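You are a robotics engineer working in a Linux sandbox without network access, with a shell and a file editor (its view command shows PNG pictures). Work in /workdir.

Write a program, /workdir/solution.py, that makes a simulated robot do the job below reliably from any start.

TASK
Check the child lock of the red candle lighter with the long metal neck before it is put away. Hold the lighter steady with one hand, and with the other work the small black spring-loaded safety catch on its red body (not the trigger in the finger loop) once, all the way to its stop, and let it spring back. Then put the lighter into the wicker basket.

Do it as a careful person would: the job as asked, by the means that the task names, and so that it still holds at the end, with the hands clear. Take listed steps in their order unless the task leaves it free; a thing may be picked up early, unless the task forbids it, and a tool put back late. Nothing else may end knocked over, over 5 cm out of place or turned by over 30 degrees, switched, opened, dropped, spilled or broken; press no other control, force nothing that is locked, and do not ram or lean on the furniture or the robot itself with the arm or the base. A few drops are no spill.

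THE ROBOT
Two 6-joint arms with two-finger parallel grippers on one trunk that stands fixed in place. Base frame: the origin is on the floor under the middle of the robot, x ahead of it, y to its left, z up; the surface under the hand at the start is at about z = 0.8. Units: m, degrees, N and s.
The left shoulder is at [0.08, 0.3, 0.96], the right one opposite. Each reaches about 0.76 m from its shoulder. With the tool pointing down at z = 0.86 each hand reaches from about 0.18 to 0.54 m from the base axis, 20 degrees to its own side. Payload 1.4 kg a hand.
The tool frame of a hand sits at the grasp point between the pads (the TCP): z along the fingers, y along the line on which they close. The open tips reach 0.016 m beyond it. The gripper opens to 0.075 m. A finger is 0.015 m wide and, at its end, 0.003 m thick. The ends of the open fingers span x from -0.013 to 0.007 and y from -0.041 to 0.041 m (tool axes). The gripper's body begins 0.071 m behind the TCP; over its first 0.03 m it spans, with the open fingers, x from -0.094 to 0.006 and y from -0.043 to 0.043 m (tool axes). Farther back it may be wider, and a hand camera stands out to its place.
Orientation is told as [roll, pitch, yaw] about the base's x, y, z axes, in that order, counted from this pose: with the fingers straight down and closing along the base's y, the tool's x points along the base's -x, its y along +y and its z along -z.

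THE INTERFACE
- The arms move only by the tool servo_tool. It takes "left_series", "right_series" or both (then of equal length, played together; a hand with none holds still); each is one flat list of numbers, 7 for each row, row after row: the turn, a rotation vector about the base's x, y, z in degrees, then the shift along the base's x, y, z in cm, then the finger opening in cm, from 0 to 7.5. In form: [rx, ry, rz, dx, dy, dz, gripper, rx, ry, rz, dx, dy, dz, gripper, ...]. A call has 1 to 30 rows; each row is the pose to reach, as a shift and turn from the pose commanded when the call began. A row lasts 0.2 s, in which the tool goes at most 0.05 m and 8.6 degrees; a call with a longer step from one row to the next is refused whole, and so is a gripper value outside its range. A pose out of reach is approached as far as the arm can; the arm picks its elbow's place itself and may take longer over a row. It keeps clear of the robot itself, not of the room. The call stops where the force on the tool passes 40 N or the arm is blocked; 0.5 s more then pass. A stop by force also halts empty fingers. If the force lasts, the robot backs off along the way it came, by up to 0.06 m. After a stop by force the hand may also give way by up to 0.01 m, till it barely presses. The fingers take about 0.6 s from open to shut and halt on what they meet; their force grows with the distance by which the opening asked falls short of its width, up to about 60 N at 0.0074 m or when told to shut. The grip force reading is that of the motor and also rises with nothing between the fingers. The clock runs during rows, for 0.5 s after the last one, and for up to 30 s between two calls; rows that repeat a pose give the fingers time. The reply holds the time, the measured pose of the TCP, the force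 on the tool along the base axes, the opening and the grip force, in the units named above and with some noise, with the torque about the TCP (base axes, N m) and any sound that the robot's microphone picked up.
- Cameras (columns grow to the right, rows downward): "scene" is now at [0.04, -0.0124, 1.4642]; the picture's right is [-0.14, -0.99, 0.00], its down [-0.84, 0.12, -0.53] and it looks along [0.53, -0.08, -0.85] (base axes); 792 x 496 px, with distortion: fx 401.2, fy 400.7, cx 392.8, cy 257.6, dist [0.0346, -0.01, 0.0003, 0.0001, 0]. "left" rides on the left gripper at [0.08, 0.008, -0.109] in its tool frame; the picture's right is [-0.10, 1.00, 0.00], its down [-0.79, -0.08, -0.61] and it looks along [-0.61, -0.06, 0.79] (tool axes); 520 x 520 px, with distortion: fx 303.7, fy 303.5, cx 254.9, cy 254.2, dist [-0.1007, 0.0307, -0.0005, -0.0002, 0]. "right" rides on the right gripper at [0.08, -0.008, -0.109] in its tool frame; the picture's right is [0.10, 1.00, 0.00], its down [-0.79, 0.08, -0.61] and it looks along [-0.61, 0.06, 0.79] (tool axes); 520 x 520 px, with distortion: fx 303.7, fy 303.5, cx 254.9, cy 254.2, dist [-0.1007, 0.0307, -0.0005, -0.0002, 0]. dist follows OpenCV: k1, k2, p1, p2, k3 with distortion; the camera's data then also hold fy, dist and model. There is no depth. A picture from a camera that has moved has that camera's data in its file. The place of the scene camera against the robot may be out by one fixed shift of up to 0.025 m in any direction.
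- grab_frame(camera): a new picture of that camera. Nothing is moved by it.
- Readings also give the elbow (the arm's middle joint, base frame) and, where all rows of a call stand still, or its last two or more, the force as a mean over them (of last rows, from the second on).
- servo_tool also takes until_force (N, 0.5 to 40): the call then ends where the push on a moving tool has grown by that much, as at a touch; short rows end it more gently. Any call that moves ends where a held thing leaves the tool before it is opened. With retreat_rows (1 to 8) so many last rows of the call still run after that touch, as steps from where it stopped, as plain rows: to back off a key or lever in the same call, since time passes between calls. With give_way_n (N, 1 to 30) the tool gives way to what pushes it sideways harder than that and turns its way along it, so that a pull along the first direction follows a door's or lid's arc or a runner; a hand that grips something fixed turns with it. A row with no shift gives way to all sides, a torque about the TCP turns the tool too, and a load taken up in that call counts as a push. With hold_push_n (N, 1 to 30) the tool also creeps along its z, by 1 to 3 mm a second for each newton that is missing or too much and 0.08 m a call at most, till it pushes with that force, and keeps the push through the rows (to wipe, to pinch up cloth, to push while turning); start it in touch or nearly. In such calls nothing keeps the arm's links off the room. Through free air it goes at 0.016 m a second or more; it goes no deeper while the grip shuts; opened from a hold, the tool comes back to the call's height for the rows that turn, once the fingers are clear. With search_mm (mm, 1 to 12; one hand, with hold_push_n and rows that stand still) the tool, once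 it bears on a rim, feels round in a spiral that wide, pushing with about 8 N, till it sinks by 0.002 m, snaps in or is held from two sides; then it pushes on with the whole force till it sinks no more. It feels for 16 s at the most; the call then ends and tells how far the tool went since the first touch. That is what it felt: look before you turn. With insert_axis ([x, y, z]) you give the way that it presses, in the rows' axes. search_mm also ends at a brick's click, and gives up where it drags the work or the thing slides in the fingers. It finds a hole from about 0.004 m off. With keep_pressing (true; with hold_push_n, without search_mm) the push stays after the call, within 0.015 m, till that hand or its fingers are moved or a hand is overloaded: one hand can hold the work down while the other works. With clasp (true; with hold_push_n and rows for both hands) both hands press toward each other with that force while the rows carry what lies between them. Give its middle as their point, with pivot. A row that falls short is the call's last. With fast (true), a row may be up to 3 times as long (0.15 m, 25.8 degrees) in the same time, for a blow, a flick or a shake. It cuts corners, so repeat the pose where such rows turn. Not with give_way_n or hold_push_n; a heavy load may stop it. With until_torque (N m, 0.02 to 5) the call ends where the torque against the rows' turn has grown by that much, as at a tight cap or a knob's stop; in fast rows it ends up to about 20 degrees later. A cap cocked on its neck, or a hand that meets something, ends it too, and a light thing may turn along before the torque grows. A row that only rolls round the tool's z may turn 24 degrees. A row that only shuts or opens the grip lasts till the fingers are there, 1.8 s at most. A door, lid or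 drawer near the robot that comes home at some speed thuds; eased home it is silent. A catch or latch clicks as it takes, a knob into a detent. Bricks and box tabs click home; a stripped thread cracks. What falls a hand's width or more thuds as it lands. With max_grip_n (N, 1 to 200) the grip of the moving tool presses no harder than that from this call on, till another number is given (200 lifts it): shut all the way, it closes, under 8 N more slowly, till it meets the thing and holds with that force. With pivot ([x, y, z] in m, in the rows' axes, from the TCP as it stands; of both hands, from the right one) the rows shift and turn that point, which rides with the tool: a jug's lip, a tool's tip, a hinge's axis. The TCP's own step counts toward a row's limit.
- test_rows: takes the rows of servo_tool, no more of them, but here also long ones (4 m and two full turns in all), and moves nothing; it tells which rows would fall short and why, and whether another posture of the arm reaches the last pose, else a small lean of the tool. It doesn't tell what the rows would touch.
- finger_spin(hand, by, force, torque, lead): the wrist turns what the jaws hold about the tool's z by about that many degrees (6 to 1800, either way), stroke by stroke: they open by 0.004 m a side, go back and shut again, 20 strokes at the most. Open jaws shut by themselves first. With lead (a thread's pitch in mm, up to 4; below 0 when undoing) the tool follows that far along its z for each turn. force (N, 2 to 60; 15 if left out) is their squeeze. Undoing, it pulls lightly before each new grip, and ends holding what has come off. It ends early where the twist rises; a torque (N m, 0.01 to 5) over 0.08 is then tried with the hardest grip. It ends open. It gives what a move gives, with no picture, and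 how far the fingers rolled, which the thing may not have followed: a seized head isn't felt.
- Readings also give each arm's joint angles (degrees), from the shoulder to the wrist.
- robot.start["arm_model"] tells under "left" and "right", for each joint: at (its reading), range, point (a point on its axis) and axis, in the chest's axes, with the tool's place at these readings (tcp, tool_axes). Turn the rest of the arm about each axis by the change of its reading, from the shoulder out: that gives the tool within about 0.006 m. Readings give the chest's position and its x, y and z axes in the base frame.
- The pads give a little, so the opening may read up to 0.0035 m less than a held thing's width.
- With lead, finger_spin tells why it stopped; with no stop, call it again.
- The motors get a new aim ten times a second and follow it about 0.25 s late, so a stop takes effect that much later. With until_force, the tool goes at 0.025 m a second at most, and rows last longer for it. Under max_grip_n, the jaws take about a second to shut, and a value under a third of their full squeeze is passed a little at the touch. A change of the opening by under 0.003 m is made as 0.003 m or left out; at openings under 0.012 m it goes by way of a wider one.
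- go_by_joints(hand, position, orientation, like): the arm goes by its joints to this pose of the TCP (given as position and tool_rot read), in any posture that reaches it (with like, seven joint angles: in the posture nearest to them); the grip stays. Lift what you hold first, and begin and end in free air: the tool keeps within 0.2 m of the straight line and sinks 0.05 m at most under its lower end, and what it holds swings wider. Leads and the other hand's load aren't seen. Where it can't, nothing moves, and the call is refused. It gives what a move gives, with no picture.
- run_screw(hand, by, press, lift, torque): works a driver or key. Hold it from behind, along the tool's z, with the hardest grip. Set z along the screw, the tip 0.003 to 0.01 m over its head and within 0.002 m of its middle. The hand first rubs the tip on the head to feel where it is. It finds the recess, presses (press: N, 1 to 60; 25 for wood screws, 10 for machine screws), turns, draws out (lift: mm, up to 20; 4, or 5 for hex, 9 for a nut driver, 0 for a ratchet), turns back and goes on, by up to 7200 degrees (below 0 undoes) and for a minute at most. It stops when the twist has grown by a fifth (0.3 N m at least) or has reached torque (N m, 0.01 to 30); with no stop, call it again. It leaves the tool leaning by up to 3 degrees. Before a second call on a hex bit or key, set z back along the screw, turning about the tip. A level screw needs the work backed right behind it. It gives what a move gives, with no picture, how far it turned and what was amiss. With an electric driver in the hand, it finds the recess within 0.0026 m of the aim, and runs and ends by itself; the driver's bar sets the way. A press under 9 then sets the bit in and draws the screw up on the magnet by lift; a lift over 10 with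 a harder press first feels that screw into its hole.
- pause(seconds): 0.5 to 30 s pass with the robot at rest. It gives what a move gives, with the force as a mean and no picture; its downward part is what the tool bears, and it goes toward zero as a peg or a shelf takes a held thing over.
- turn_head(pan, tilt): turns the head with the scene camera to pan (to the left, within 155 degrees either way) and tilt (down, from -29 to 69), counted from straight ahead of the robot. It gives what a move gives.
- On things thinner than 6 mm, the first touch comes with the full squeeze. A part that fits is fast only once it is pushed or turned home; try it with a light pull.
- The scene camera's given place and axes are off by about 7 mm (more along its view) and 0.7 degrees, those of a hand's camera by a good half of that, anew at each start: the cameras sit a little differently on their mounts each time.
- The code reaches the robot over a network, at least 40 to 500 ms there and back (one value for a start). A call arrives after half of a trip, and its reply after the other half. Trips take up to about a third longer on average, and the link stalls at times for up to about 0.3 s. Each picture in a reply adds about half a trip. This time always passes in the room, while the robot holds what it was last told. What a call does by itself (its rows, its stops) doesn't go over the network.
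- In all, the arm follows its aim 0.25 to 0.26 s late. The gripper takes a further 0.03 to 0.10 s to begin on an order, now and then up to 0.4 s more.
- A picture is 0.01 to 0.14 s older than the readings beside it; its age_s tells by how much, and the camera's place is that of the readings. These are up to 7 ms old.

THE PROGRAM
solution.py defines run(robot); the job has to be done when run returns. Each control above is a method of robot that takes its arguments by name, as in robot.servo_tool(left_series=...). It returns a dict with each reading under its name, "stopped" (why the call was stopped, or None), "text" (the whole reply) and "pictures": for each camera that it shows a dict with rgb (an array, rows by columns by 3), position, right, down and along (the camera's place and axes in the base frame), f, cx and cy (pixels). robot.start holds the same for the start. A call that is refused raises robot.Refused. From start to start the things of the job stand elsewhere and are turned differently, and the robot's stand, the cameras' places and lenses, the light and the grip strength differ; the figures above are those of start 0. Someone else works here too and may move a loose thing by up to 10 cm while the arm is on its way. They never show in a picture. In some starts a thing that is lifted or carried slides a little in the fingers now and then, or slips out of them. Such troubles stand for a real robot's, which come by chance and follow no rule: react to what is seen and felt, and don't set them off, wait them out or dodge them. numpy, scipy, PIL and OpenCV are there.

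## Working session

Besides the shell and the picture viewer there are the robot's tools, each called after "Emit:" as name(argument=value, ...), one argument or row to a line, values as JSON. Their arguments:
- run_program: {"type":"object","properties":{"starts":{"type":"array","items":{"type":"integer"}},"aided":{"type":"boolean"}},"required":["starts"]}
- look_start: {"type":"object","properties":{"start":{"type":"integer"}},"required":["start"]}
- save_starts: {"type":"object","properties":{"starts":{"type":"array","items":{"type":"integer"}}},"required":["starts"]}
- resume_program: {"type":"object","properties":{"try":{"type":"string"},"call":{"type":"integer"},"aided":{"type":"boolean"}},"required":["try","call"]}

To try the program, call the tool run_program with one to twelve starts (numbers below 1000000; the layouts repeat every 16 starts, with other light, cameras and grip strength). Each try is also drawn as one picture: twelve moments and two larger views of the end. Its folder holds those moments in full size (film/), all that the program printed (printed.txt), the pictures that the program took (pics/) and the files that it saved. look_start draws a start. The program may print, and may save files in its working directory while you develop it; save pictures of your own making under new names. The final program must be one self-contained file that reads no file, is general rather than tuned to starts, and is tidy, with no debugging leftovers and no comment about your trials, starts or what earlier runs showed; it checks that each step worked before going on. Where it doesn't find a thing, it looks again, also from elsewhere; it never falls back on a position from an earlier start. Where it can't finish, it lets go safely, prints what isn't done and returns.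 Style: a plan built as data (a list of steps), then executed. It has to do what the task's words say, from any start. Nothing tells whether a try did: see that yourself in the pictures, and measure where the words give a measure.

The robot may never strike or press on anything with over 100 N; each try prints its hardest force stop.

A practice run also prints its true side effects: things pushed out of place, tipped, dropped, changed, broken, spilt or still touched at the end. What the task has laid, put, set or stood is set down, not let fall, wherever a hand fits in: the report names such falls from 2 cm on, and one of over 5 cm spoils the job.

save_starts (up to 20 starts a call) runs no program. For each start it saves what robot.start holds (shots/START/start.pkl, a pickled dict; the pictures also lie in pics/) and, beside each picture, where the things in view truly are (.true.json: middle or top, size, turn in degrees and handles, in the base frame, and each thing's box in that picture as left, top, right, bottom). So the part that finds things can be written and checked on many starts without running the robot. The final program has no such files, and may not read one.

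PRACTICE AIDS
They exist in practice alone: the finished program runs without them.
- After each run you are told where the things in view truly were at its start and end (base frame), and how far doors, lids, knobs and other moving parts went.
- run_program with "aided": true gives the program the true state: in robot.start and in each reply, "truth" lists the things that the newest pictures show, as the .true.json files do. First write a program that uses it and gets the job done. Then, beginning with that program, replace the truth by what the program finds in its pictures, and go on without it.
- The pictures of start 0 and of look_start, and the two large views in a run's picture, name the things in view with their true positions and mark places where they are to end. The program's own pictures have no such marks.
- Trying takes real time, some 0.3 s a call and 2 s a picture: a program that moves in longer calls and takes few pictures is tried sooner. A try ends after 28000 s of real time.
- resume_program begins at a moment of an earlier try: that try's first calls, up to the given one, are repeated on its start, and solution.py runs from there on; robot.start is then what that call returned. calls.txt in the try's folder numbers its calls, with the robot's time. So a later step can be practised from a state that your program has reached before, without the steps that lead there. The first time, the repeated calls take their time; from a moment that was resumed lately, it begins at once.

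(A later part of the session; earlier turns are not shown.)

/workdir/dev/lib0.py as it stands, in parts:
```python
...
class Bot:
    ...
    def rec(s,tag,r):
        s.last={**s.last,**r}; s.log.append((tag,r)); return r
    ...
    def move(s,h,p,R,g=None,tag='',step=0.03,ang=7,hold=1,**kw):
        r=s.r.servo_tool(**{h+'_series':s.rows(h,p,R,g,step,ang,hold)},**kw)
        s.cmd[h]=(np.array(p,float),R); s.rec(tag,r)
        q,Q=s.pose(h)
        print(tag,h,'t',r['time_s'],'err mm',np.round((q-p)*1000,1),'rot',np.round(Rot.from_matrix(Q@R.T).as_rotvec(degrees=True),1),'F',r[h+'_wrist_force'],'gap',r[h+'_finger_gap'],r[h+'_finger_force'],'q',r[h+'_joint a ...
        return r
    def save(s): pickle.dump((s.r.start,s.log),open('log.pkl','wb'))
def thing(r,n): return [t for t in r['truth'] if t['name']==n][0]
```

```bash
cd /workdir; ls runs/002_start0 runs/002_start0/pics runs/002_start0/film; cut -c1-300 runs/002_start0/printed.txt | head -70; cat runs/002_start0/calls.txt | cut -c1-150
```

```text
runs/002_start0:
calls.txt
film
film.png
log.pkl
pics
printed.txt
solution.py

runs/002_start0/film:
00_0s.png
01_5s.png
02_5s.png
03_8s.png
04_13s.png
05_13s.png
06_13s.png
07_13s.png
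08_16s.png
09_20s.png
10_20s.png
11_21s.png

runs/002_start0/pics:
000_left.json
000_left.png
000_right.json
000_right.png
000_scene.json
000_scene.png
002_right.json
002_right.png
004_right.json
004_right.png
007_right.json
007_right.png
008_scene.json
008_scene.png
011_right.json
011_right.png
013_scene.json
013_scene.png
015_right.json
015_right.png
016_scene.json
016_scene.png
018_left.json
018_left.png
019_scene.json
019_scene.png
<class 'list'> [{'name': 'candle lighter', 'centre': [0.341, 0.056, 0.81], 'size': [0.24, 0.055, 0.021], 'yaw': 101.0, 'tilt': 0, 'foot_top_z': [0.8, 0.821]}, {'name': 'lighter safety button', 'centre': [0.337, 0.006, 0.823], 'moves': 'slides', 'axis': [-0.19, 0.98, 0.0], 'now': -0.0, 'shut_open': [
['Refused', 'start']
above right t 3.1 err mm [-1.1 -0.4  4.7] rot [ 0.5 -0.3  0.1] F [-0.6, -0.5, 0.5] gap 0.075 0.0 q [44.5, 41.5, 0.0, 55.2, 82.7, 89.9, 33.4] None []
time_s: 3.1
left_position: [0.3968, 0.2996, 0.8853]
left_tool_rot: [0.5, 0.0, -0.6]
left_wrist_force: [0.1, -0.2, -0.8]
left_moment: [0.02, -0.01, 0.01]
left_finger_gap: 0.075
left_finger_force: 0.1
left_joint angles: [0.3, 26.7, 0.0, 93.3, 60.1, 90.5, -0.3]
left_elbow: [0.1978, 0.2989, 1.1958]
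right_position: [0.3359, 0.0056, 0.9477]
right_tool_rot: [0.4, -0.4, 11.1]
right_wrist_force: [-0.6, -0.5, 0.5]
right_moment: [0.02, -0.07, 0.04]
right_finger_gap: 0.075
right_finger_force: 0.0
right_joint angles: [44.5, 41.5, 0.0, 55.2, 82.7, 89.9, 33.4]
right_elbow: [0.1991, -0.1629, 1.1579]
right joints allow a turn about the tool's z of: [80.0, -160.0]
chest position: [0.0, -0.0, 0.9599]
chest axes: [[1.0, 0.0, 0.0], [0.0, 1.0, 0.0], [0.0, 0.0, 1.0]]
head pan, tilt: [-8.2, 57.8]
taken dict_keys(['stopped', 'text', 'taken', 'truth', 'pictures'])
low right t 4.9 err mm [0.4 0.6 7.2] rot [ 0.6 -0.4  0. ] F [2.6, 3.5, 1.4] gap 0.075 0.1 q [44.4, 42.1, 0.0, 69.7, 67.6, 89.9, 33.4] None []
lowshut right t 7.0 err mm [0.2 0.4 6.9] rot [ 0.4 -0.2  0. ] F [-1.2, -1.8, 1.2] gap 0.0 42.7 q [44.4, 42.8, 0.0, 72.0, 64.7, 89.9, 33.4] None []
up right t 9.1 err mm [-0.8 -0.9 -3. ] rot [-0.4  0.5  0.1] F [-1.6, -1.7, -1.8] gap 0.075 0.1 q [44.4, 42.5, 0.0, 64.6, 73.5, 89.9, 33.4] None []
rear right t 12.6 err mm [-0.2 -1.6 -3.2] rot [-0.7  0.6 -0.5] F [6.1, 8.0, 0.1] gap 0.075 0.0 q [49.8, 36.8, 0.0, 83.5, 60.6, 90.0, -50.7] None []
reartilt right t 15.1 err mm [-0.7 -0.2 -2.9] rot [-0.8  0.1 -0.3] F [2.6, 3.2, 0.1] gap 0.075 0.1 q [41.3, 24.1, 0.0, 102.7, 40.5, 69.2, -57.0] None []
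leftlook left t 19.6 err mm [-1.2  3.  -4.7] rot [0.7 0.8 0.4] F [2.8, -0.3, -0.2] gap 0.075 0.0 q [9.5, 10.8, 0.0, 100.7, 63.8, 61.0, -78.7] None []
{'stopped': None, 'text': 'left hand would fall short: row 2 (row 2: the arm would meet the other arm; short by 0.071 m and 0.0 degrees; no clear posture reaches the last pose from here)', 'left hand would fall short': 'row 2 (row 2: the arm would meet the other arm; short by 0.071 m and 0.0 degrees
1 3.1 s servo_tool
2 3.3 s grab_frame
3 4.9 s servo_tool
4 5.2 s grab_frame
5 7.0 s servo_tool
6 7.3 s grab_frame
7 7.7 s grab_frame
8 9.1 s servo_tool
9 12.6 s servo_tool
10 12.8 s grab_frame
11 13.2 s grab_frame
12 15.1 s servo_tool
13 15.3 s grab_frame
14 15.7 s grab_frame
15 19.6 s servo_tool
16 19.8 s grab_frame
17 20.2 s grab_frame
18 20.5 s test_rows
```

View /workdir/runs/002_start0/film.png

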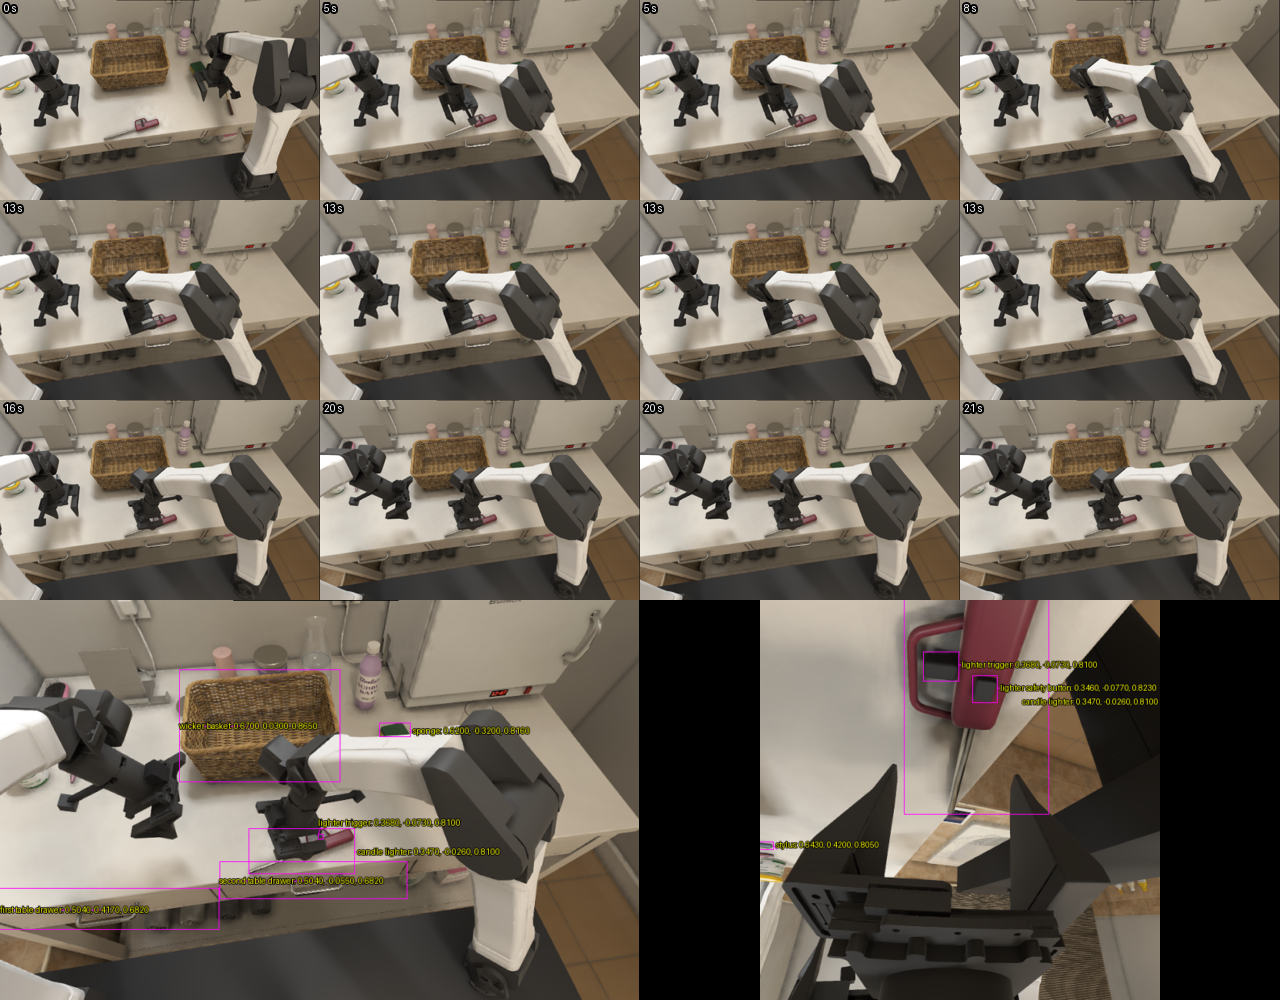

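```bash
cd /workdir; cat > dev/mont.py <<'EOF'
import sys,cv2,numpy as np
out=sys.argv[1]; cols=int(sys.argv[2]); fs=sys.argv[3:]
ims=[cv2.imread(f) for f in fs]
H=max(i.shape[0] for i in ims); W=max(i.shape[1] for i in ims)
T=[]
for f,i in zip(fs,ims):
    t=np.zeros((H,W,3),np.uint8); t[:i.shape[0],:i.shape[1]]=i
    cv2.putText(t,f.split('/')[-1][:-4],(4,14),0,0.5,(0,255,255),1); T.append(t)
while len(T)%cols: T.append(np.zeros((H,W,3),np.uint8))
cv2.imwrite(out,np.vstack([np.hstack(T[i:i+cols]) for i in range(0,len(T),cols)]))
EOF
P=runs/002_start0/pics; python3 dev/mont.py dev/a.png 3 $P/002_right.png $P/004_right.png $P/007_right.png $P/011_right.png $P/015_right.png $P/018_left.png
```

```text
(no output)
```

View /workdir/dev/a.png

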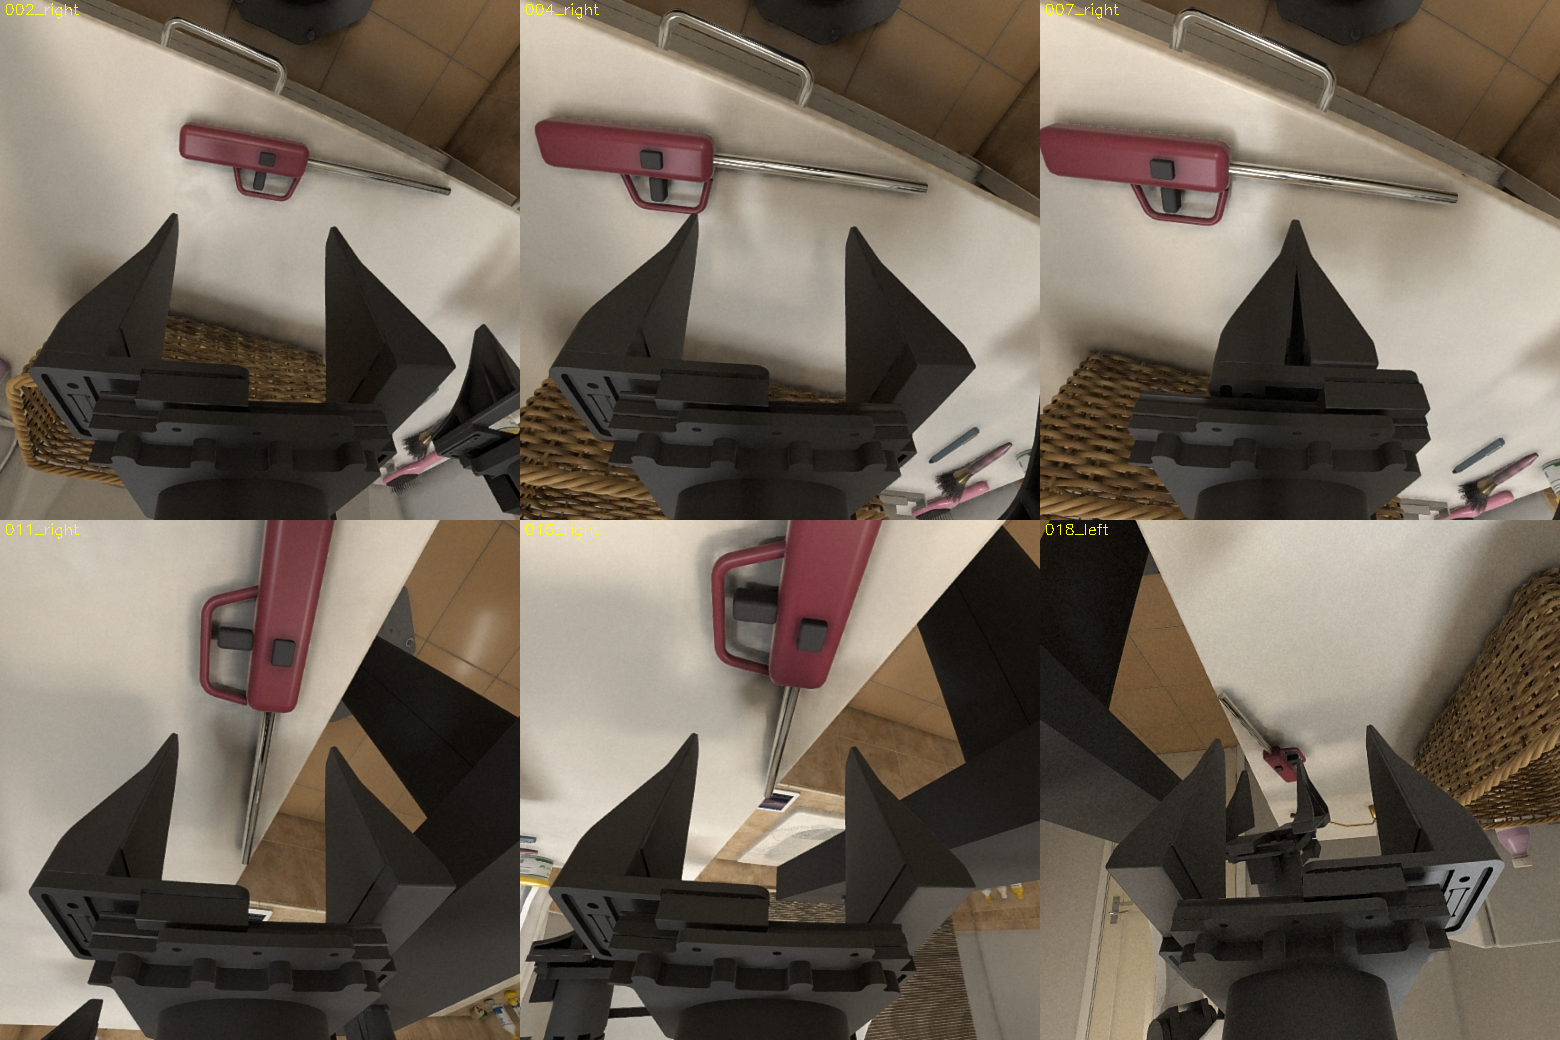

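```bash
cd /workdir; cat > dev/kin.py <<'EOF'
import numpy as np
from scipy.spatial.transform import Rotation as Rot
R0=np.diag([-1.,1,-1])
def rpy(r,p,y): return Rot.from_euler('xyz',[r,p,y],degrees=True).as_matrix()@R0
def frame(z,x):
    z=np.array(z,float); z/=np.linalg.norm(z); x=np.array(x,float); x-=z*(x@z); x/=np.linalg.norm(x)
    return np.column_stack([x,np.cross(z,x),z])
def ik(h,p,R):
    s=1 if h=='left' else -1
    W=np.array(p)-R@[0.044,0,0.1663]
    d=W-[0.06,0.3*s,0.96]; a=np.arctan2(d[1],d[0]); r=np.hypot(d[0],d[1])-0.02
    e=np.array([np.cos(a),np.sin(a),0]); n=np.array([-np.sin(a),np.cos(a),0])
    z=R[:,2]; side=np.arcsin(z@n); pitch=np.arctan2(z@e,z[2])%(2*np.pi)
    u,v=r-0.074*np.sin(pitch),d[2]-0.074*np.cos(pitch)
    D=np.hypot(u,v); c=(D*D-0.264**2-0.2522**2)/(2*0.264*0.2522)
    if abs(c)>1: return None
    b=np.arccos(c); q2=np.arctan2(u,v)-np.arctan2(0.2522*np.sin(b),0.264+0.2522*np.cos(b))
    q3=b+np.radians(13.76); q4=pitch-q2-q3
    x0=np.cos(pitch)*e+np.array([0,0,-np.sin(pitch)]); y0=np.cross(z,x0)
    roll=np.arctan2(R[:,0]@y0,R[:,0]@x0)
    return np.degrees([-s*a,q2,q3,q4,np.pi/2+s*side,-s*roll])
if __name__=='__main__':
    print(ik('right',[0.3359,0.0056,0.9477],rpy(0.4,-0.4,11.1)),[44.5, 41.5, 0.0, 55.2, 82.7, 89.9, 33.4])
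    print(ik('left',[0.3788,0.203,0.9453],rpy(0,-30,-90)),[9.5, 10.8, 0.0, 100.7, 63.8, 61.0, -78.7])
    print(ik('right',[0.3363,-0.0242,0.860],rpy(0,-25,101)),[41.3, 24.1, 0.0, 102.7, 40.5, 69.2, -57.0])
    for x in ([0,0,1],[1,-1,0],[-1,1,0],[0,0,-1]):
        print(x,ik('right',[0.36,0.08,1.15],frame([0.6,0.8,0.0],x)))
EOF
python3 dev/kin.py
```

```text
[44.50484813 41.53905743 55.23120949 82.67559492 89.88629552 33.40400171] [44.5, 41.5, 0.0, 55.2, 82.7, 89.9, 33.4]
[  9.25616984  10.12014079 101.59171014  62.98252917  60.42980281
 -79.34256938] [9.5, 10.8, 0.0, 100.7, 63.8, 61.0, -78.7]
[ 41.08408617  23.68772506 103.52801018  39.62780839  68.55009241
 -57.41343133] [41.3, 24.1, 0.0, 102.7, 40.5, 69.2, -57.0]
[0, 0, 1] [  50.96698412    0.22429736  131.43212384  -41.6564212    87.83688177
 -180.        ]
[1, -1, 0] [ 58.88176133  -3.46133903 124.1696184  -30.70827936  95.75165897
 -90.        ]
[-1, 1, 0] [ 43.13343993  -2.73420949 123.48549366 -30.75128417  80.00333758
  90.        ]
[0, 0, -1] [ 5.09669841e+01 -5.79164655e+00  1.16075094e+02 -2.02834475e+01
  8.78368818e+01  1.32421328e-16]
```

```bash
cd /workdir; (cat dev/lib0.py; sed '/^if __name__/,$d' dev/kin.py; cat <<'EOF'
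def run(robot):
    b=Bot(robot)
    def g(c): return b.rec('g',robot.grab_frame(camera=c))
    b.move('right',[0.4,-0.25,1.05],rpy(0,-30,0),tag='up',step=0.045,ang=8)
    z=np.array([0.55,0.8,0.22]); z/=np.linalg.norm(z)
    v=np.array([0.5,0,-0.86]); v-=z*(v@z); v/=np.linalg.norm(v); w=np.cross(z,v)
    P=[0.33,0.06,1.17]
    b.move('right',P,frame(z,v),tag='a',step=0.045,ang=8); g('scene')
    b.move('right',P,frame(z,v),g=0,tag='a',hold=3); g('scene'); g('right')
    b.move('right',P,frame(z,w),tag='b',step=0.045,ang=8); g('scene')
    b.move('right',P,frame(z,w),g=3.5,tag='b',hold=3); g('scene'); g('right')
    b.move('right',P,frame(z,v),tag='a',step=0.045,ang=8)
    b.move('right',P,frame(z,-w),g=7.5,tag='c',step=0.045,ang=8); g('scene'); g('right')
    b.move('right',P,frame(z,v),tag='a',step=0.045,ang=8)
    b.move('right',[0.45,-0.05,1.08],rpy(0,-25,0),tag='basket',step=0.045,ang=8); r=g('right')
    print(thing(r,'wicker basket'))
    b.move('right',[0.55,-0.05,1.08],rpy(0,-35,0),tag='basket',step=0.045,ang=8); r=g('right')
    b.move('right',[0.4,-0.3,1.0],rpy(0,0,0),tag='back',step=0.045,ang=8)
    r=g('scene')
    c=np.array(thing(r,'lighter safety button')['centre']); y=thing(r,'candle lighter')['yaw']
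    print(c,y)
    for k,(d,R) in enumerate([([0.03,0.03,0.06],rpy(0,15,y-90)),([0.03,0.0,0.03],rpy(0,-25,y-90)),([0.03,0,0.03],rpy(25,0,y-90)),([0,0.03,0.04],rpy(0,15,y)),([0,0.0,0.03],rpy(0,-30,y)),([0.02,0.02,0.04],rpy(0,0,y-150))]):
        b.move('right',c+d,R,tag='l%d'%k,step=0.045,ang=8); r=g('right'); print(thing(r,'candle lighter'))
    b.save()
EOF
) > solution.py
```

```text
(no output)
```

Emit:
run_program(
  starts=[0],
  aided=true,
)

```text
start 0: the program ran to its end; ended at 52 s after 34 calls; force stops 0; side effects: none; picture: runs/003_start0/film.png
truly, at the start (base frame, m): candle lighter middle [0.341, 0.056, 0.81], turned 101.0 degrees; lighter safety button middle [0.337, 0.006, 0.823], slid to -0.0 (shut 0.0, open 0.012); wicker basket middle [0.67, 0.03, 0.865], turned 90.0 degrees; candle snuffer middle [0.452, -0.4, 0.824], turned 0.0 degrees; sponge middle [0.62, -0.32, 0.816]; first table drawer middle [0.504, 0.417, 0.682], slid to 0.0 (shut 0.0, open 0.34); drinking glass middle [0.6, -0.5, 0.855], turned 0.0 degrees; stylus middle [0.643, 0.42, 0.805], turned 8.0 degrees; lighter trigger middle [0.36, 0.009, 0.81], slid to -0.0 (shut 0.0, open 0.008); third table drawer middle [0.504, -0.527, 0.682], slid to 0.0 (shut 0.0, open 0.34); second table drawer middle [0.504, -0.055, 0.682], slid to 0.0 (shut 0.0, open 0.34); lid middle [0.63, 0.6, 0.848], turned -80.0 degrees; clay mask jar middle [0.63, 0.6, 0.825], turned -80.0 degrees; screw-top bubble bath bottle middle [0.79, -0.27, 0.891], turned -90.0 degrees; makeup brush middle [0.69, 0.515, 0.816], turned 4.0 degrees; lid middle [0.79, -0.27, 0.978], turned -90.0 degrees
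truly, at the end (base frame, m): candle lighter middle [0.369, -0.018, 0.81], turned 104.0 degrees; lighter safety button middle [0.368, -0.068, 0.823], slid to -0.0 (shut 0.0, open 0.012); wicker basket middle [0.67, 0.03, 0.865], turned 90.0 degrees; lighter trigger middle [0.39, -0.065, 0.81], slid to -0.0 (shut 0.0, open 0.008); first table drawer middle [0.504, 0.417, 0.682], slid to 0.0 (shut 0.0, open 0.34); stylus middle [0.643, 0.42, 0.805], turned 8.0 degrees; second table drawer middle [0.504, -0.055, 0.682], slid to 0.0 (shut 0.0, open 0.34); lid middle [0.63, 0.6, 0.848], turned -80.0 degrees; clay mask jar middle [0.63, 0.6, 0.825], turned -80.0 degrees; makeup brush middle [0.69, 0.515, 0.816], turned 4.0 degrees
truly, parts that move: lighter safety button slides from 0 (shut) to 12 (open) mm: -0 at the start, -0 to -0 on the way, -0 at the end; first table drawer slides from 0 (shut) to 340 (open) mm: 0 at the start, 0 to 0 on the way, 0 at the end; lighter trigger slides from 0 (shut) to 8 (open) mm: -0 at the start, -0 to -0 on the way, -0 at the end; third table drawer slides from 0 (shut) to 340 (open) mm: 0 at the start, 0 to 0 on the way, 0 at the end; second table drawer slides from 0 (shut) to 340 (open) mm: 0 at the start, 0 to 0 on the way, 0 at the end
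rr mm [ 0.   2.  -6.8] rot [-0.8  0.  -0.3] F [-0.8, 0.6, -2.1] gap 0.075 0.0 q [55.9, -12.1, 0.0, 131.1, -41.0, 90.6, -25.1] None []
basket right t 28.5 err mm [ 1.  11.8  9.9] rot [ 2.3 -7.6  3.7] F [-1.5, -1.1, -3.2] gap 0.075 0.0 q [36.7, 38.9, 0.0, 27.6, 84.3, 105.6, 29.4] None []
{'name': 'wicker basket', 'centre': [0.67, 0.03, 0.865], 'size': [0.36, 0.25, 0.13], 'yaw': 90.0, 'tilt': 0, 'foot_top_z': [0.8, 0.93]}
basket right t 29.8 err mm [-73.9  17.   14.2] rot [ 3.7 -1.3  3.5] F [1.7, 1.4, -0.4] gap 0.075 0.0 q [35.6, 44.4, 0.0, 18.1, 84.1, 105.7, 28.4] None []
back right t 32.5 err mm [-83.8   5.3   0.1] rot [2.2 2.8 2.1] F [5.3, 0.5, 2.1] gap 0.075 0.0 q [0.1, 8.8, 0.0, 91.1, 82.9, 87.8, -2.2] None []
[0.337 0.006 0.823] 101.0
l0 right t 35.5 err mm [-79.2  11.7   3.2] rot [4.2 1.4 2.1] F [3.0, 2.7, -0.4] gap 0.075 0.0 q [48.5, 55.1, 0.0, 49.5, 85.7, 77.6, 33.6] None []
{'name': 'candle lighter', 'centre': [0.363, -0.001, 0.811], 'size': [0.24, 0.055, 0.021], 'yaw': 103.0, 'tilt': 0, 'foot_top_z': [0.8, 0.821]}
l1 right t 38.0 err mm [-85.6   3.9   1. ] rot [0.4 3.6 3.2] F [2.5, 4.0, -0.2] gap 0.075 0.1 q [56.1, 21.1, 0.0, 108.8, 33.0, 103.3, 40.1] None []
{'name': 'candle lighter', 'centre': [0.369, -0.018, 0.81], 'size': [0.24, 0.055, 0.021], 'yaw': 104.0, 'tilt': 0, 'foot_top_z': [0.8, 0.821]}
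l2 right t 40.3 err mm [-86.8   4.6   4.9] rot [2.2 1.3 3.2] F [-2.5, -1.9, 0.1] gap 0.075 0.1 q [41.1, 26.5, 0.0, 105.4, 35.5, 65.4, 29.9] None []
{'name': 'candle lighter', 'centre': [0.369, -0.018, 0.81], 'size': [0.24, 0.055, 0.021], 'yaw': 104.0, 'tilt': 0, 'foot_top_z': [0.8, 0.821]}
l3 right t 44.2 err mm [-86.6   5.8   6.3] rot [-2.3  2.5  1. ] F [0.4, -0.2, 1.5] gap 0.075 0.0 q [67.5, 54.8, 0.0, 54.7, 85.9, 97.0, -33.9] None []
{'name': 'candle lighter', 'centre': [0.369, -0.018, 0.81], 'size': [0.24, 0.055, 0.021], 'yaw': 104.0, 'tilt': 0, 'foot_top_z': [0.8, 0.821]}
l4 right t 46.7 err mm [-86.5   5.3   2.4] rot [-3.6  0.8  3.5] F [2.6, 3.2, 0.3] gap 0.075 0.0 q [53.8, 17.7, 0.0, 113.7, 32.0, 68.7, -47.1] None []
{'name': 'candle lighter', 'centre': [0.369, -0.018, 0.81], 'size': [0.24, 0.055, 0.021], 'yaw': 104.0, 'tilt': 0, 'foot_top_z': [0.8, 0.821]}
l5 right t 51.8 err mm [-87.3   4.7   4.4] rot [ 3.7 -0.5  2.8] F [-3.9, -3.9, -0.6] gap 0.075 0.1 q [50.3, 25.9, 0.0, 99.2, 51.7, 87.9, 96.6] None []
{'name': 'candle lighter', 'centre': [0.369, -0.018, 0.81], 'size': [0.24, 0.055, 0.021], 'yaw': 104.0, 'tilt': 0, 'foot_top_z': [0.8, 0.821]}
```

```bash
cd /workdir; P=runs/003_start0/pics; ls $P/*.png | tr '\n' ' '; head -9 runs/003_start0/printed.txt | cut -c1-220; S=($(ls $P/*_scene.png)); python3 dev/mont.py dev/a.png 2 ${S[@]:1:4}; S=($(ls $P/*_right.png));  python3 dev/mont.py dev/b.png 3 ${S[@]:4:8}
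```

```text
runs/003_start0/pics/000_left.png runs/003_start0/pics/000_right.png runs/003_start0/pics/000_scene.png runs/003_start0/pics/004_scene.png runs/003_start0/pics/006_scene.png runs/003_start0/pics/007_right.png runs/003_start0/pics/009_scene.png runs/003_start0/pics/011_scene.png runs/003_start0/pics/012_right.png runs/003_start0/pics/016_scene.png runs/003_start0/pics/017_right.png runs/003_start0/pics/021_right.png runs/003_start0/pics/023_right.png runs/003_start0/pics/025_scene.png runs/003_start0/pics/027_right.png runs/003_start0/pics/030_right.png runs/003_start0/pics/032_right.png runs/003_start0/pics/035_right.png runs/003_start0/pics/037_right.png runs/003_start0/pics/040_right.png up right t 1.6 err mm [-2.1  0.9 -4. ] rot [0.1 1.1 0.5] F [-1.5, -0.5, -1.7] gap 0.075 0.0 q [9.6, -0.3, 0.0, 91.8, 59.9, 94.3, 8.0] None []
a right t 5.2 err mm [ 1.2 -2.8 -3.5] rot [-0.3  0.7 -0.5] F [-1.4, -2.8, -0.5] gap 0.075 0.1 q [55.3, -13.1, 0.0, 131.0, -40.1, 90.4, -24.3] None []
a right t 7.4 err mm [ 0.9 -2.  -3.9] rot [-0.4  0.7 -0.4] F [-1.1, -1.9, 0.3] gap 0.0 43.0 q [55.3, -13.0, 0.0, 131.0, -40.1, 90.3, -24.3] None []
b right t 11.5 err mm [-1.5  0.1  4.2] rot [ 0.  -0.7  0.1] F [-0.3, 1.0, 2.0] gap 0.0 42.9 q [44.0, -9.0, 0.0, 132.1, -46.5, 78.6, 67.6] None []
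b right t 13.7 err mm [-1.6  0.   4.4] rot [ 0.1 -0.6  0.1] F [-0.3, -0.4, 2.4] gap 0.035 0.0 q [44.0, -9.0, 0.0, 132.1, -46.6, 78.6, 67.7] None []
a right t 17.8 err mm [1.1 0.9 1.3] rot [-0.   0.4  0.2] F [1.6, 1.1, 1.9] gap 0.035 0.2 q [55.2, -12.6, 0.0, 130.0, -39.9, 89.6, -24.2] None []
c right t 21.1 err mm [-0.4  0.   3.4] rot [0.9 1.1 0.2] F [-0.6, 0.6, 1.0] gap 0.075 0.0 q [59.9, -4.7, 0.0, 137.0, -55.3, 94.4, -114.2] None []
a right t 25.2 err mm [ 0.   2.  -6.8] rot [-0.8  0.  -0.3] F [-0.8, 0.6, -2.1] gap 0.075 0.0 q [55.9, -12.1, 0.0, 131.1, -41.0, 90.6, -25.1] None []
basket right t 28.5 err mm [ 1.  11.8  9.9] rot [ 2.3 -7.6  3.7] F [-1.5, -1.1, -3.2] gap 0.075 0.0 q [36.7, 38.9, 0.0, 27.6, 84.3, 105.6, 29.4] None []
```

View /workdir/dev/a.png

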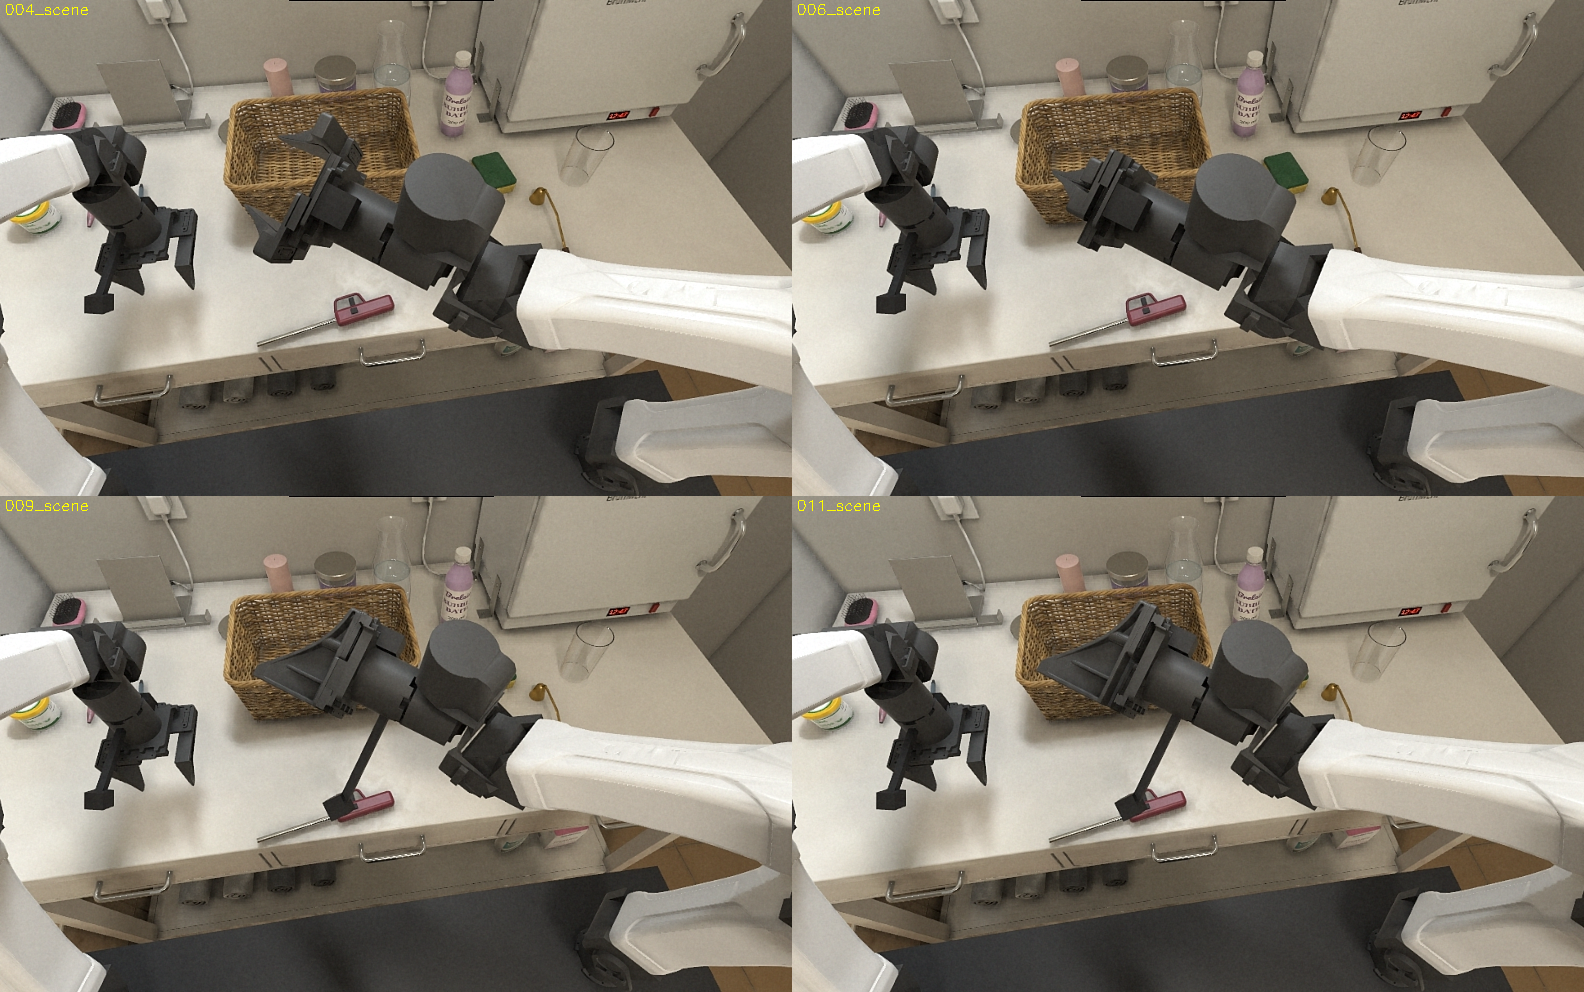

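View /workdir/dev/b.png

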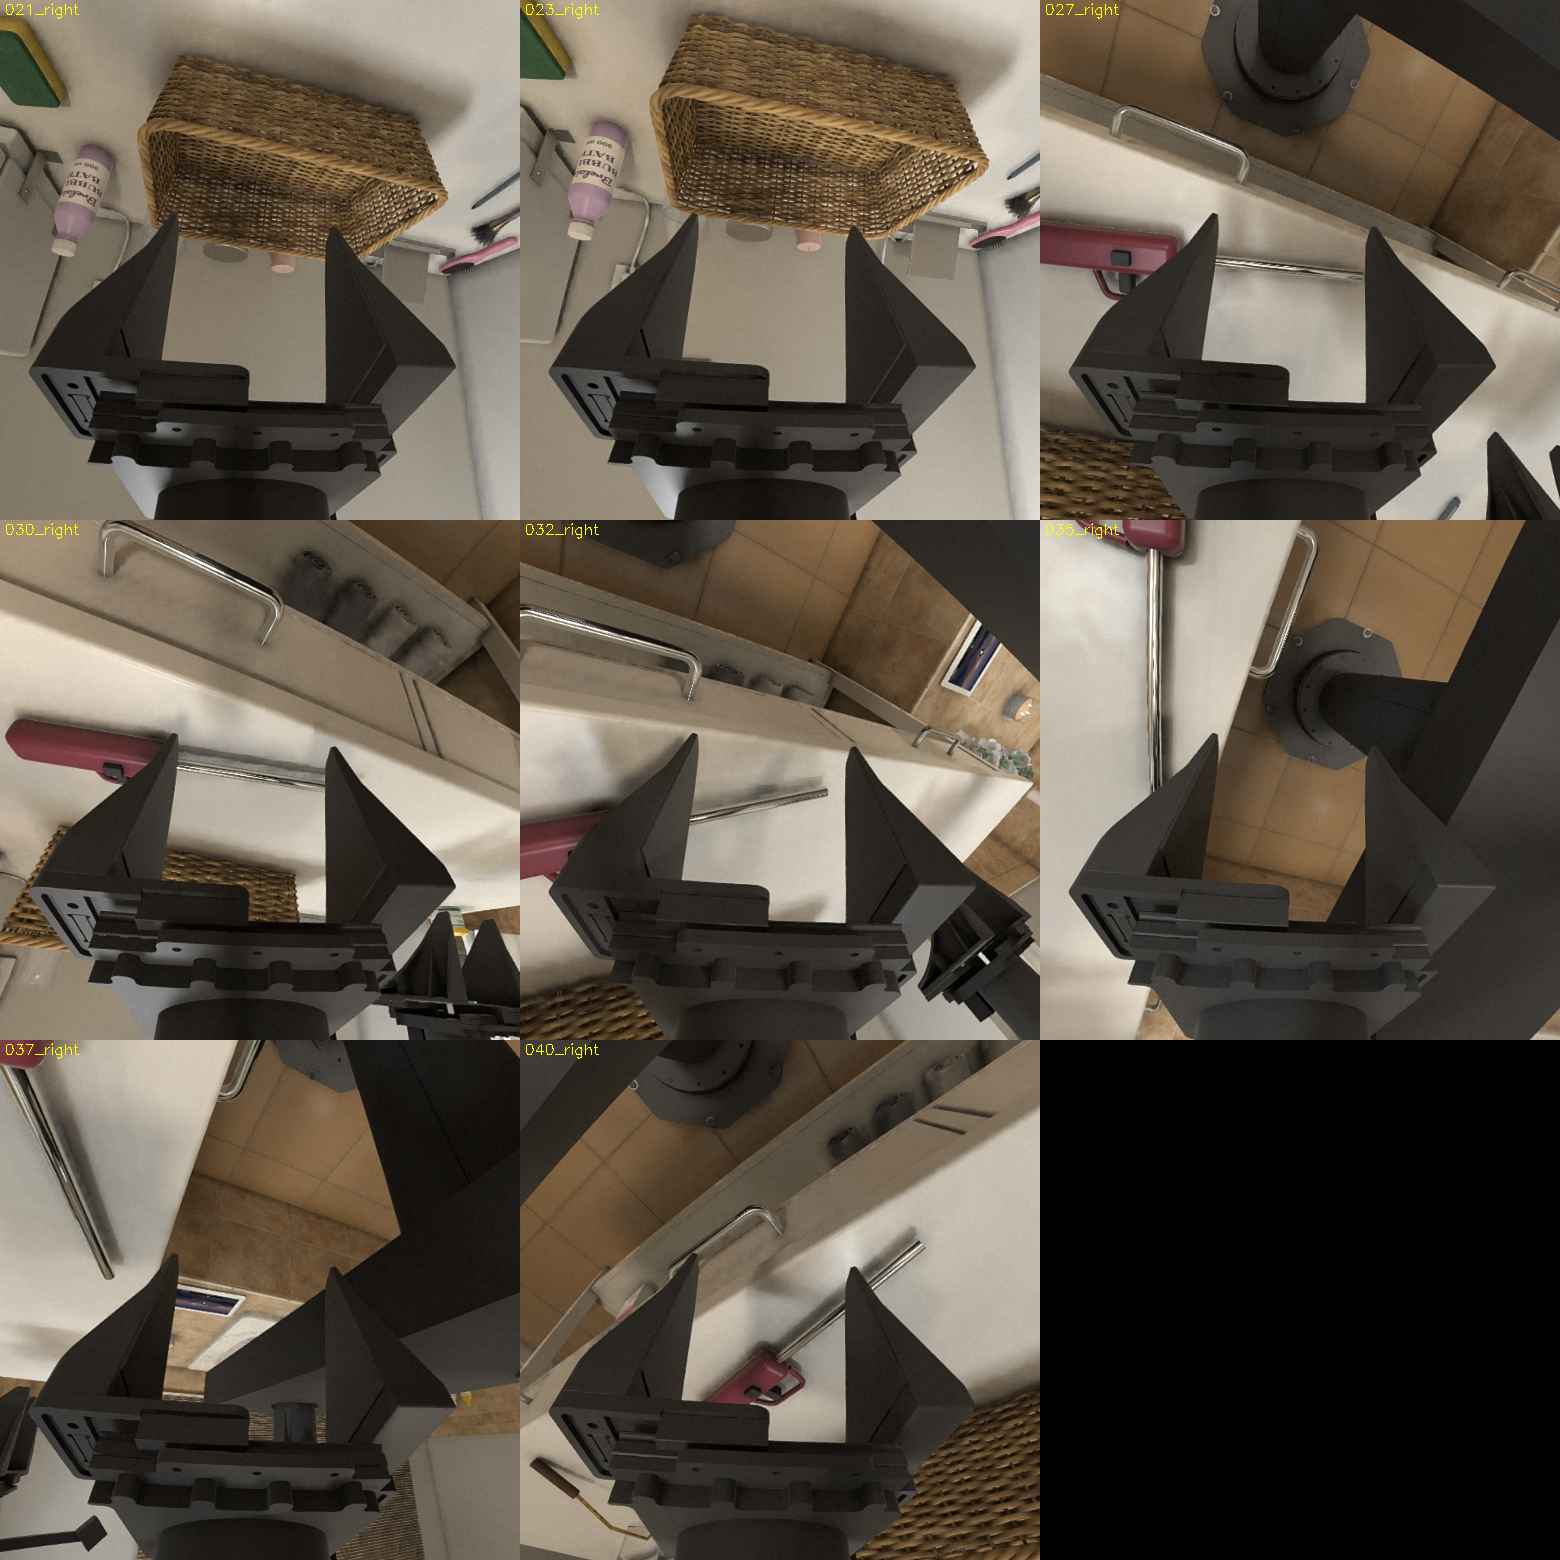

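```bash
cd /workdir; cat > dev/cam.py <<'EOF'
import numpy as np, cv2, pickle
def camR(c):
    M=np.array([c['right'],c['down'],c['along']],float); u,_,v=np.linalg.svd(M); return u@v
def K(c): return np.array([[c['f'],0,c['cx']],[0,c.get('fy',c['f']),c['cy']],[0,0,1.]])
def proj(c,P):
    Q=(np.atleast_2d(P)-c['position'])@camR(c).T
    return cv2.projectPoints(Q.astype(float),np.zeros(3),np.zeros(3),K(c),np.array(c['dist'],float))[0][:,0]
def rays(c,uv):
    n=cv2.undistortPoints(np.array(uv,float).reshape(-1,1,2),K(c),np.array(c['dist'],float))[:,0]
    return np.c_[n,np.ones(len(n))]@camR(c)
def onplane(c,uv,z):
    d=rays(c,uv); return c['position']+d*((z-c['position'][2])/d[:,2])[:,None]
def sample(c,P):
    uv=proj(c,P.reshape(-1,3)).reshape(P.shape[:2]+(2,)).astype(np.float32)
    return cv2.remap(c['rgb'],uv[...,0],uv[...,1],cv2.INTER_CUBIC)
def pics(run):
    st,log=pickle.load(open(run+'/log.pkl','rb')); last=dict(st); out=[]
    for tag,r in log:
        last={**last,**r}
        for n,c in r.get('pictures',{}).items(): out.append((n,c,last))
    return st,out
EOF
cat > dev/g1.py <<'EOF'
import sys; sys.path.insert(0,'dev')
from cam import *; from kin import *
st,P=pics('runs/003_start0'); S=[p for p in P if p[0]=='scene']
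out=[]
for k,ax,off in ((0,1,[-0.02,0,0]),(1,1,[-0.02,0,0]),(2,0,[0,0,0]),(3,0,[0,0.01,0])):
    n,c,l=S[k]; p=np.array(l['right_position']); R=rpy(*l['right_tool_rot'])
    zz,aa=np.meshgrid(np.arange(-280,40,0.5),np.arange(-130,130,0.5))
    Q=np.zeros(zz.shape+(3,))+off; Q[...,2]=zz/1000; Q[...,ax]=aa/1000
    im=sample(c,p+Q@R.T); im=(255*(im/255.)**0.6).astype(np.uint8)[:,:,::-1].copy()
    for z in range(-280,40,20):
        cv2.line(im,((z+280)*2,0),((z+280)*2,520),(0,255,255) if z==0 else (255,200,0),1); cv2.putText(im,str(z),((z+280)*2,12),0,0.35,(0,0,255))
    for a in range(-120,130,20):
        cv2.line(im,(0,(a+130)*2),(640,(a+130)*2),(0,255,255) if a==0 else (255,200,0),1); cv2.putText(im,str(a),(0,(a+130)*2),0,0.4,(0,0,255))
    out.append(im)
cv2.imwrite('dev/a.png',np.vstack([np.hstack(out[:2]),np.hstack(out[2:])]))
EOF
python3 dev/g1.py
```

```text
(no output)
```

View /workdir/dev/a.png

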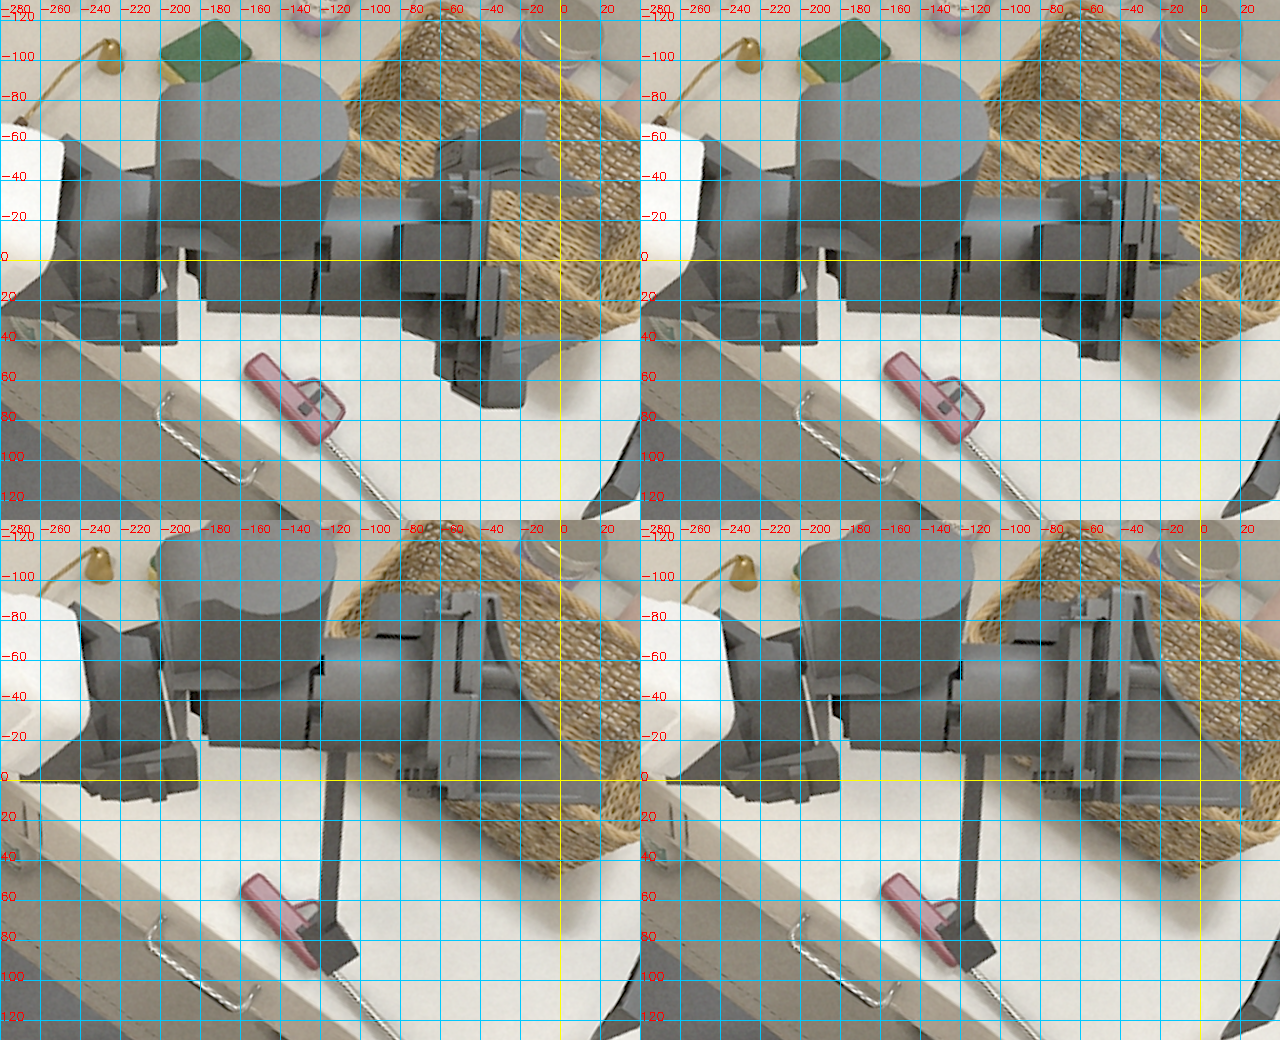

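```bash
cd /workdir; cat > dev/g2.py <<'EOF'
import sys; sys.path.insert(0,'dev')
from cam import *; from kin import *
st,P=pics('runs/002_start0'); S=[p for p in P if p[0]=='right']
out=[]
for k in (1,2,3):
    n,c,l=S[k]; a=np.radians(104); ex=np.array([np.cos(a),np.sin(a),0]); ey=np.array([-np.sin(a),np.cos(a),0])
    xx,yy=np.meshgrid(np.arange(-140,140,0.2),np.arange(45,-40,-0.2))
    Q=np.array([0.347,-0.026,0.817])+xx[...,None]/1000*ex+yy[...,None]/1000*ey
    im=sample(c,Q)[:,:,::-1].copy()
    for z in range(-140,140,10):
        cv2.line(im,((z+140)*5,0),((z+140)*5,520),(255,200,0),1); cv2.putText(im,str(z),((z+140)*5,12),0,0.35,(0,0,255))
    for a in range(-40,45,10):
        cv2.line(im,(0,(45-a)*5),(1400,(45-a)*5),(255,200,0),1); cv2.putText(im,str(a),(0,(45-a)*5),0,0.4,(0,0,255))
    out.append(im)
cv2.imwrite('dev/a.png',np.vstack(out))
# basket overlay
out=[]
import json
for i in (9,13,14,7):
    c=pickle.load(open(f'shots/{i}/start.pkl','rb'))['pictures']['scene']
    t=[o for o in json.load(open(f'shots/{i}/pics/000_scene.true.json'))['things'] if 'basket' in o['name']][0]
    im=cv2.resize(c['rgb'][:,:,::-1],None,fx=3,fy=3,interpolation=cv2.INTER_CUBIC); a=np.radians(t['yaw']); M=np.array([[np.cos(a),np.sin(a)],[-np.sin(a),np.cos(a)]])
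    for hx,hy,z,col in ((.18,.125,.925,(0,255,0)),(.155,.10,.8,(255,0,0))):
        q=np.array([[1,1],[1,-1],[-1,-1],[-1,1]])*[hx,hy]@M+t['centre'][:2]
        uv=proj(c,np.c_[q,[z]*4])*3+1; cv2.polylines(im,[uv.astype(np.int32)],True,col,1)
    m=(proj(c,np.array(t['centre']))[0]*3).astype(int); out.append(im[m[1]-300:m[1]+300,m[0]-370:m[0]+370])
cv2.imwrite('dev/b.png',np.vstack([np.hstack(out[:2]),np.hstack(out[2:])]))
EOF
python3 dev/g2.py
```

```text
(no output)
```

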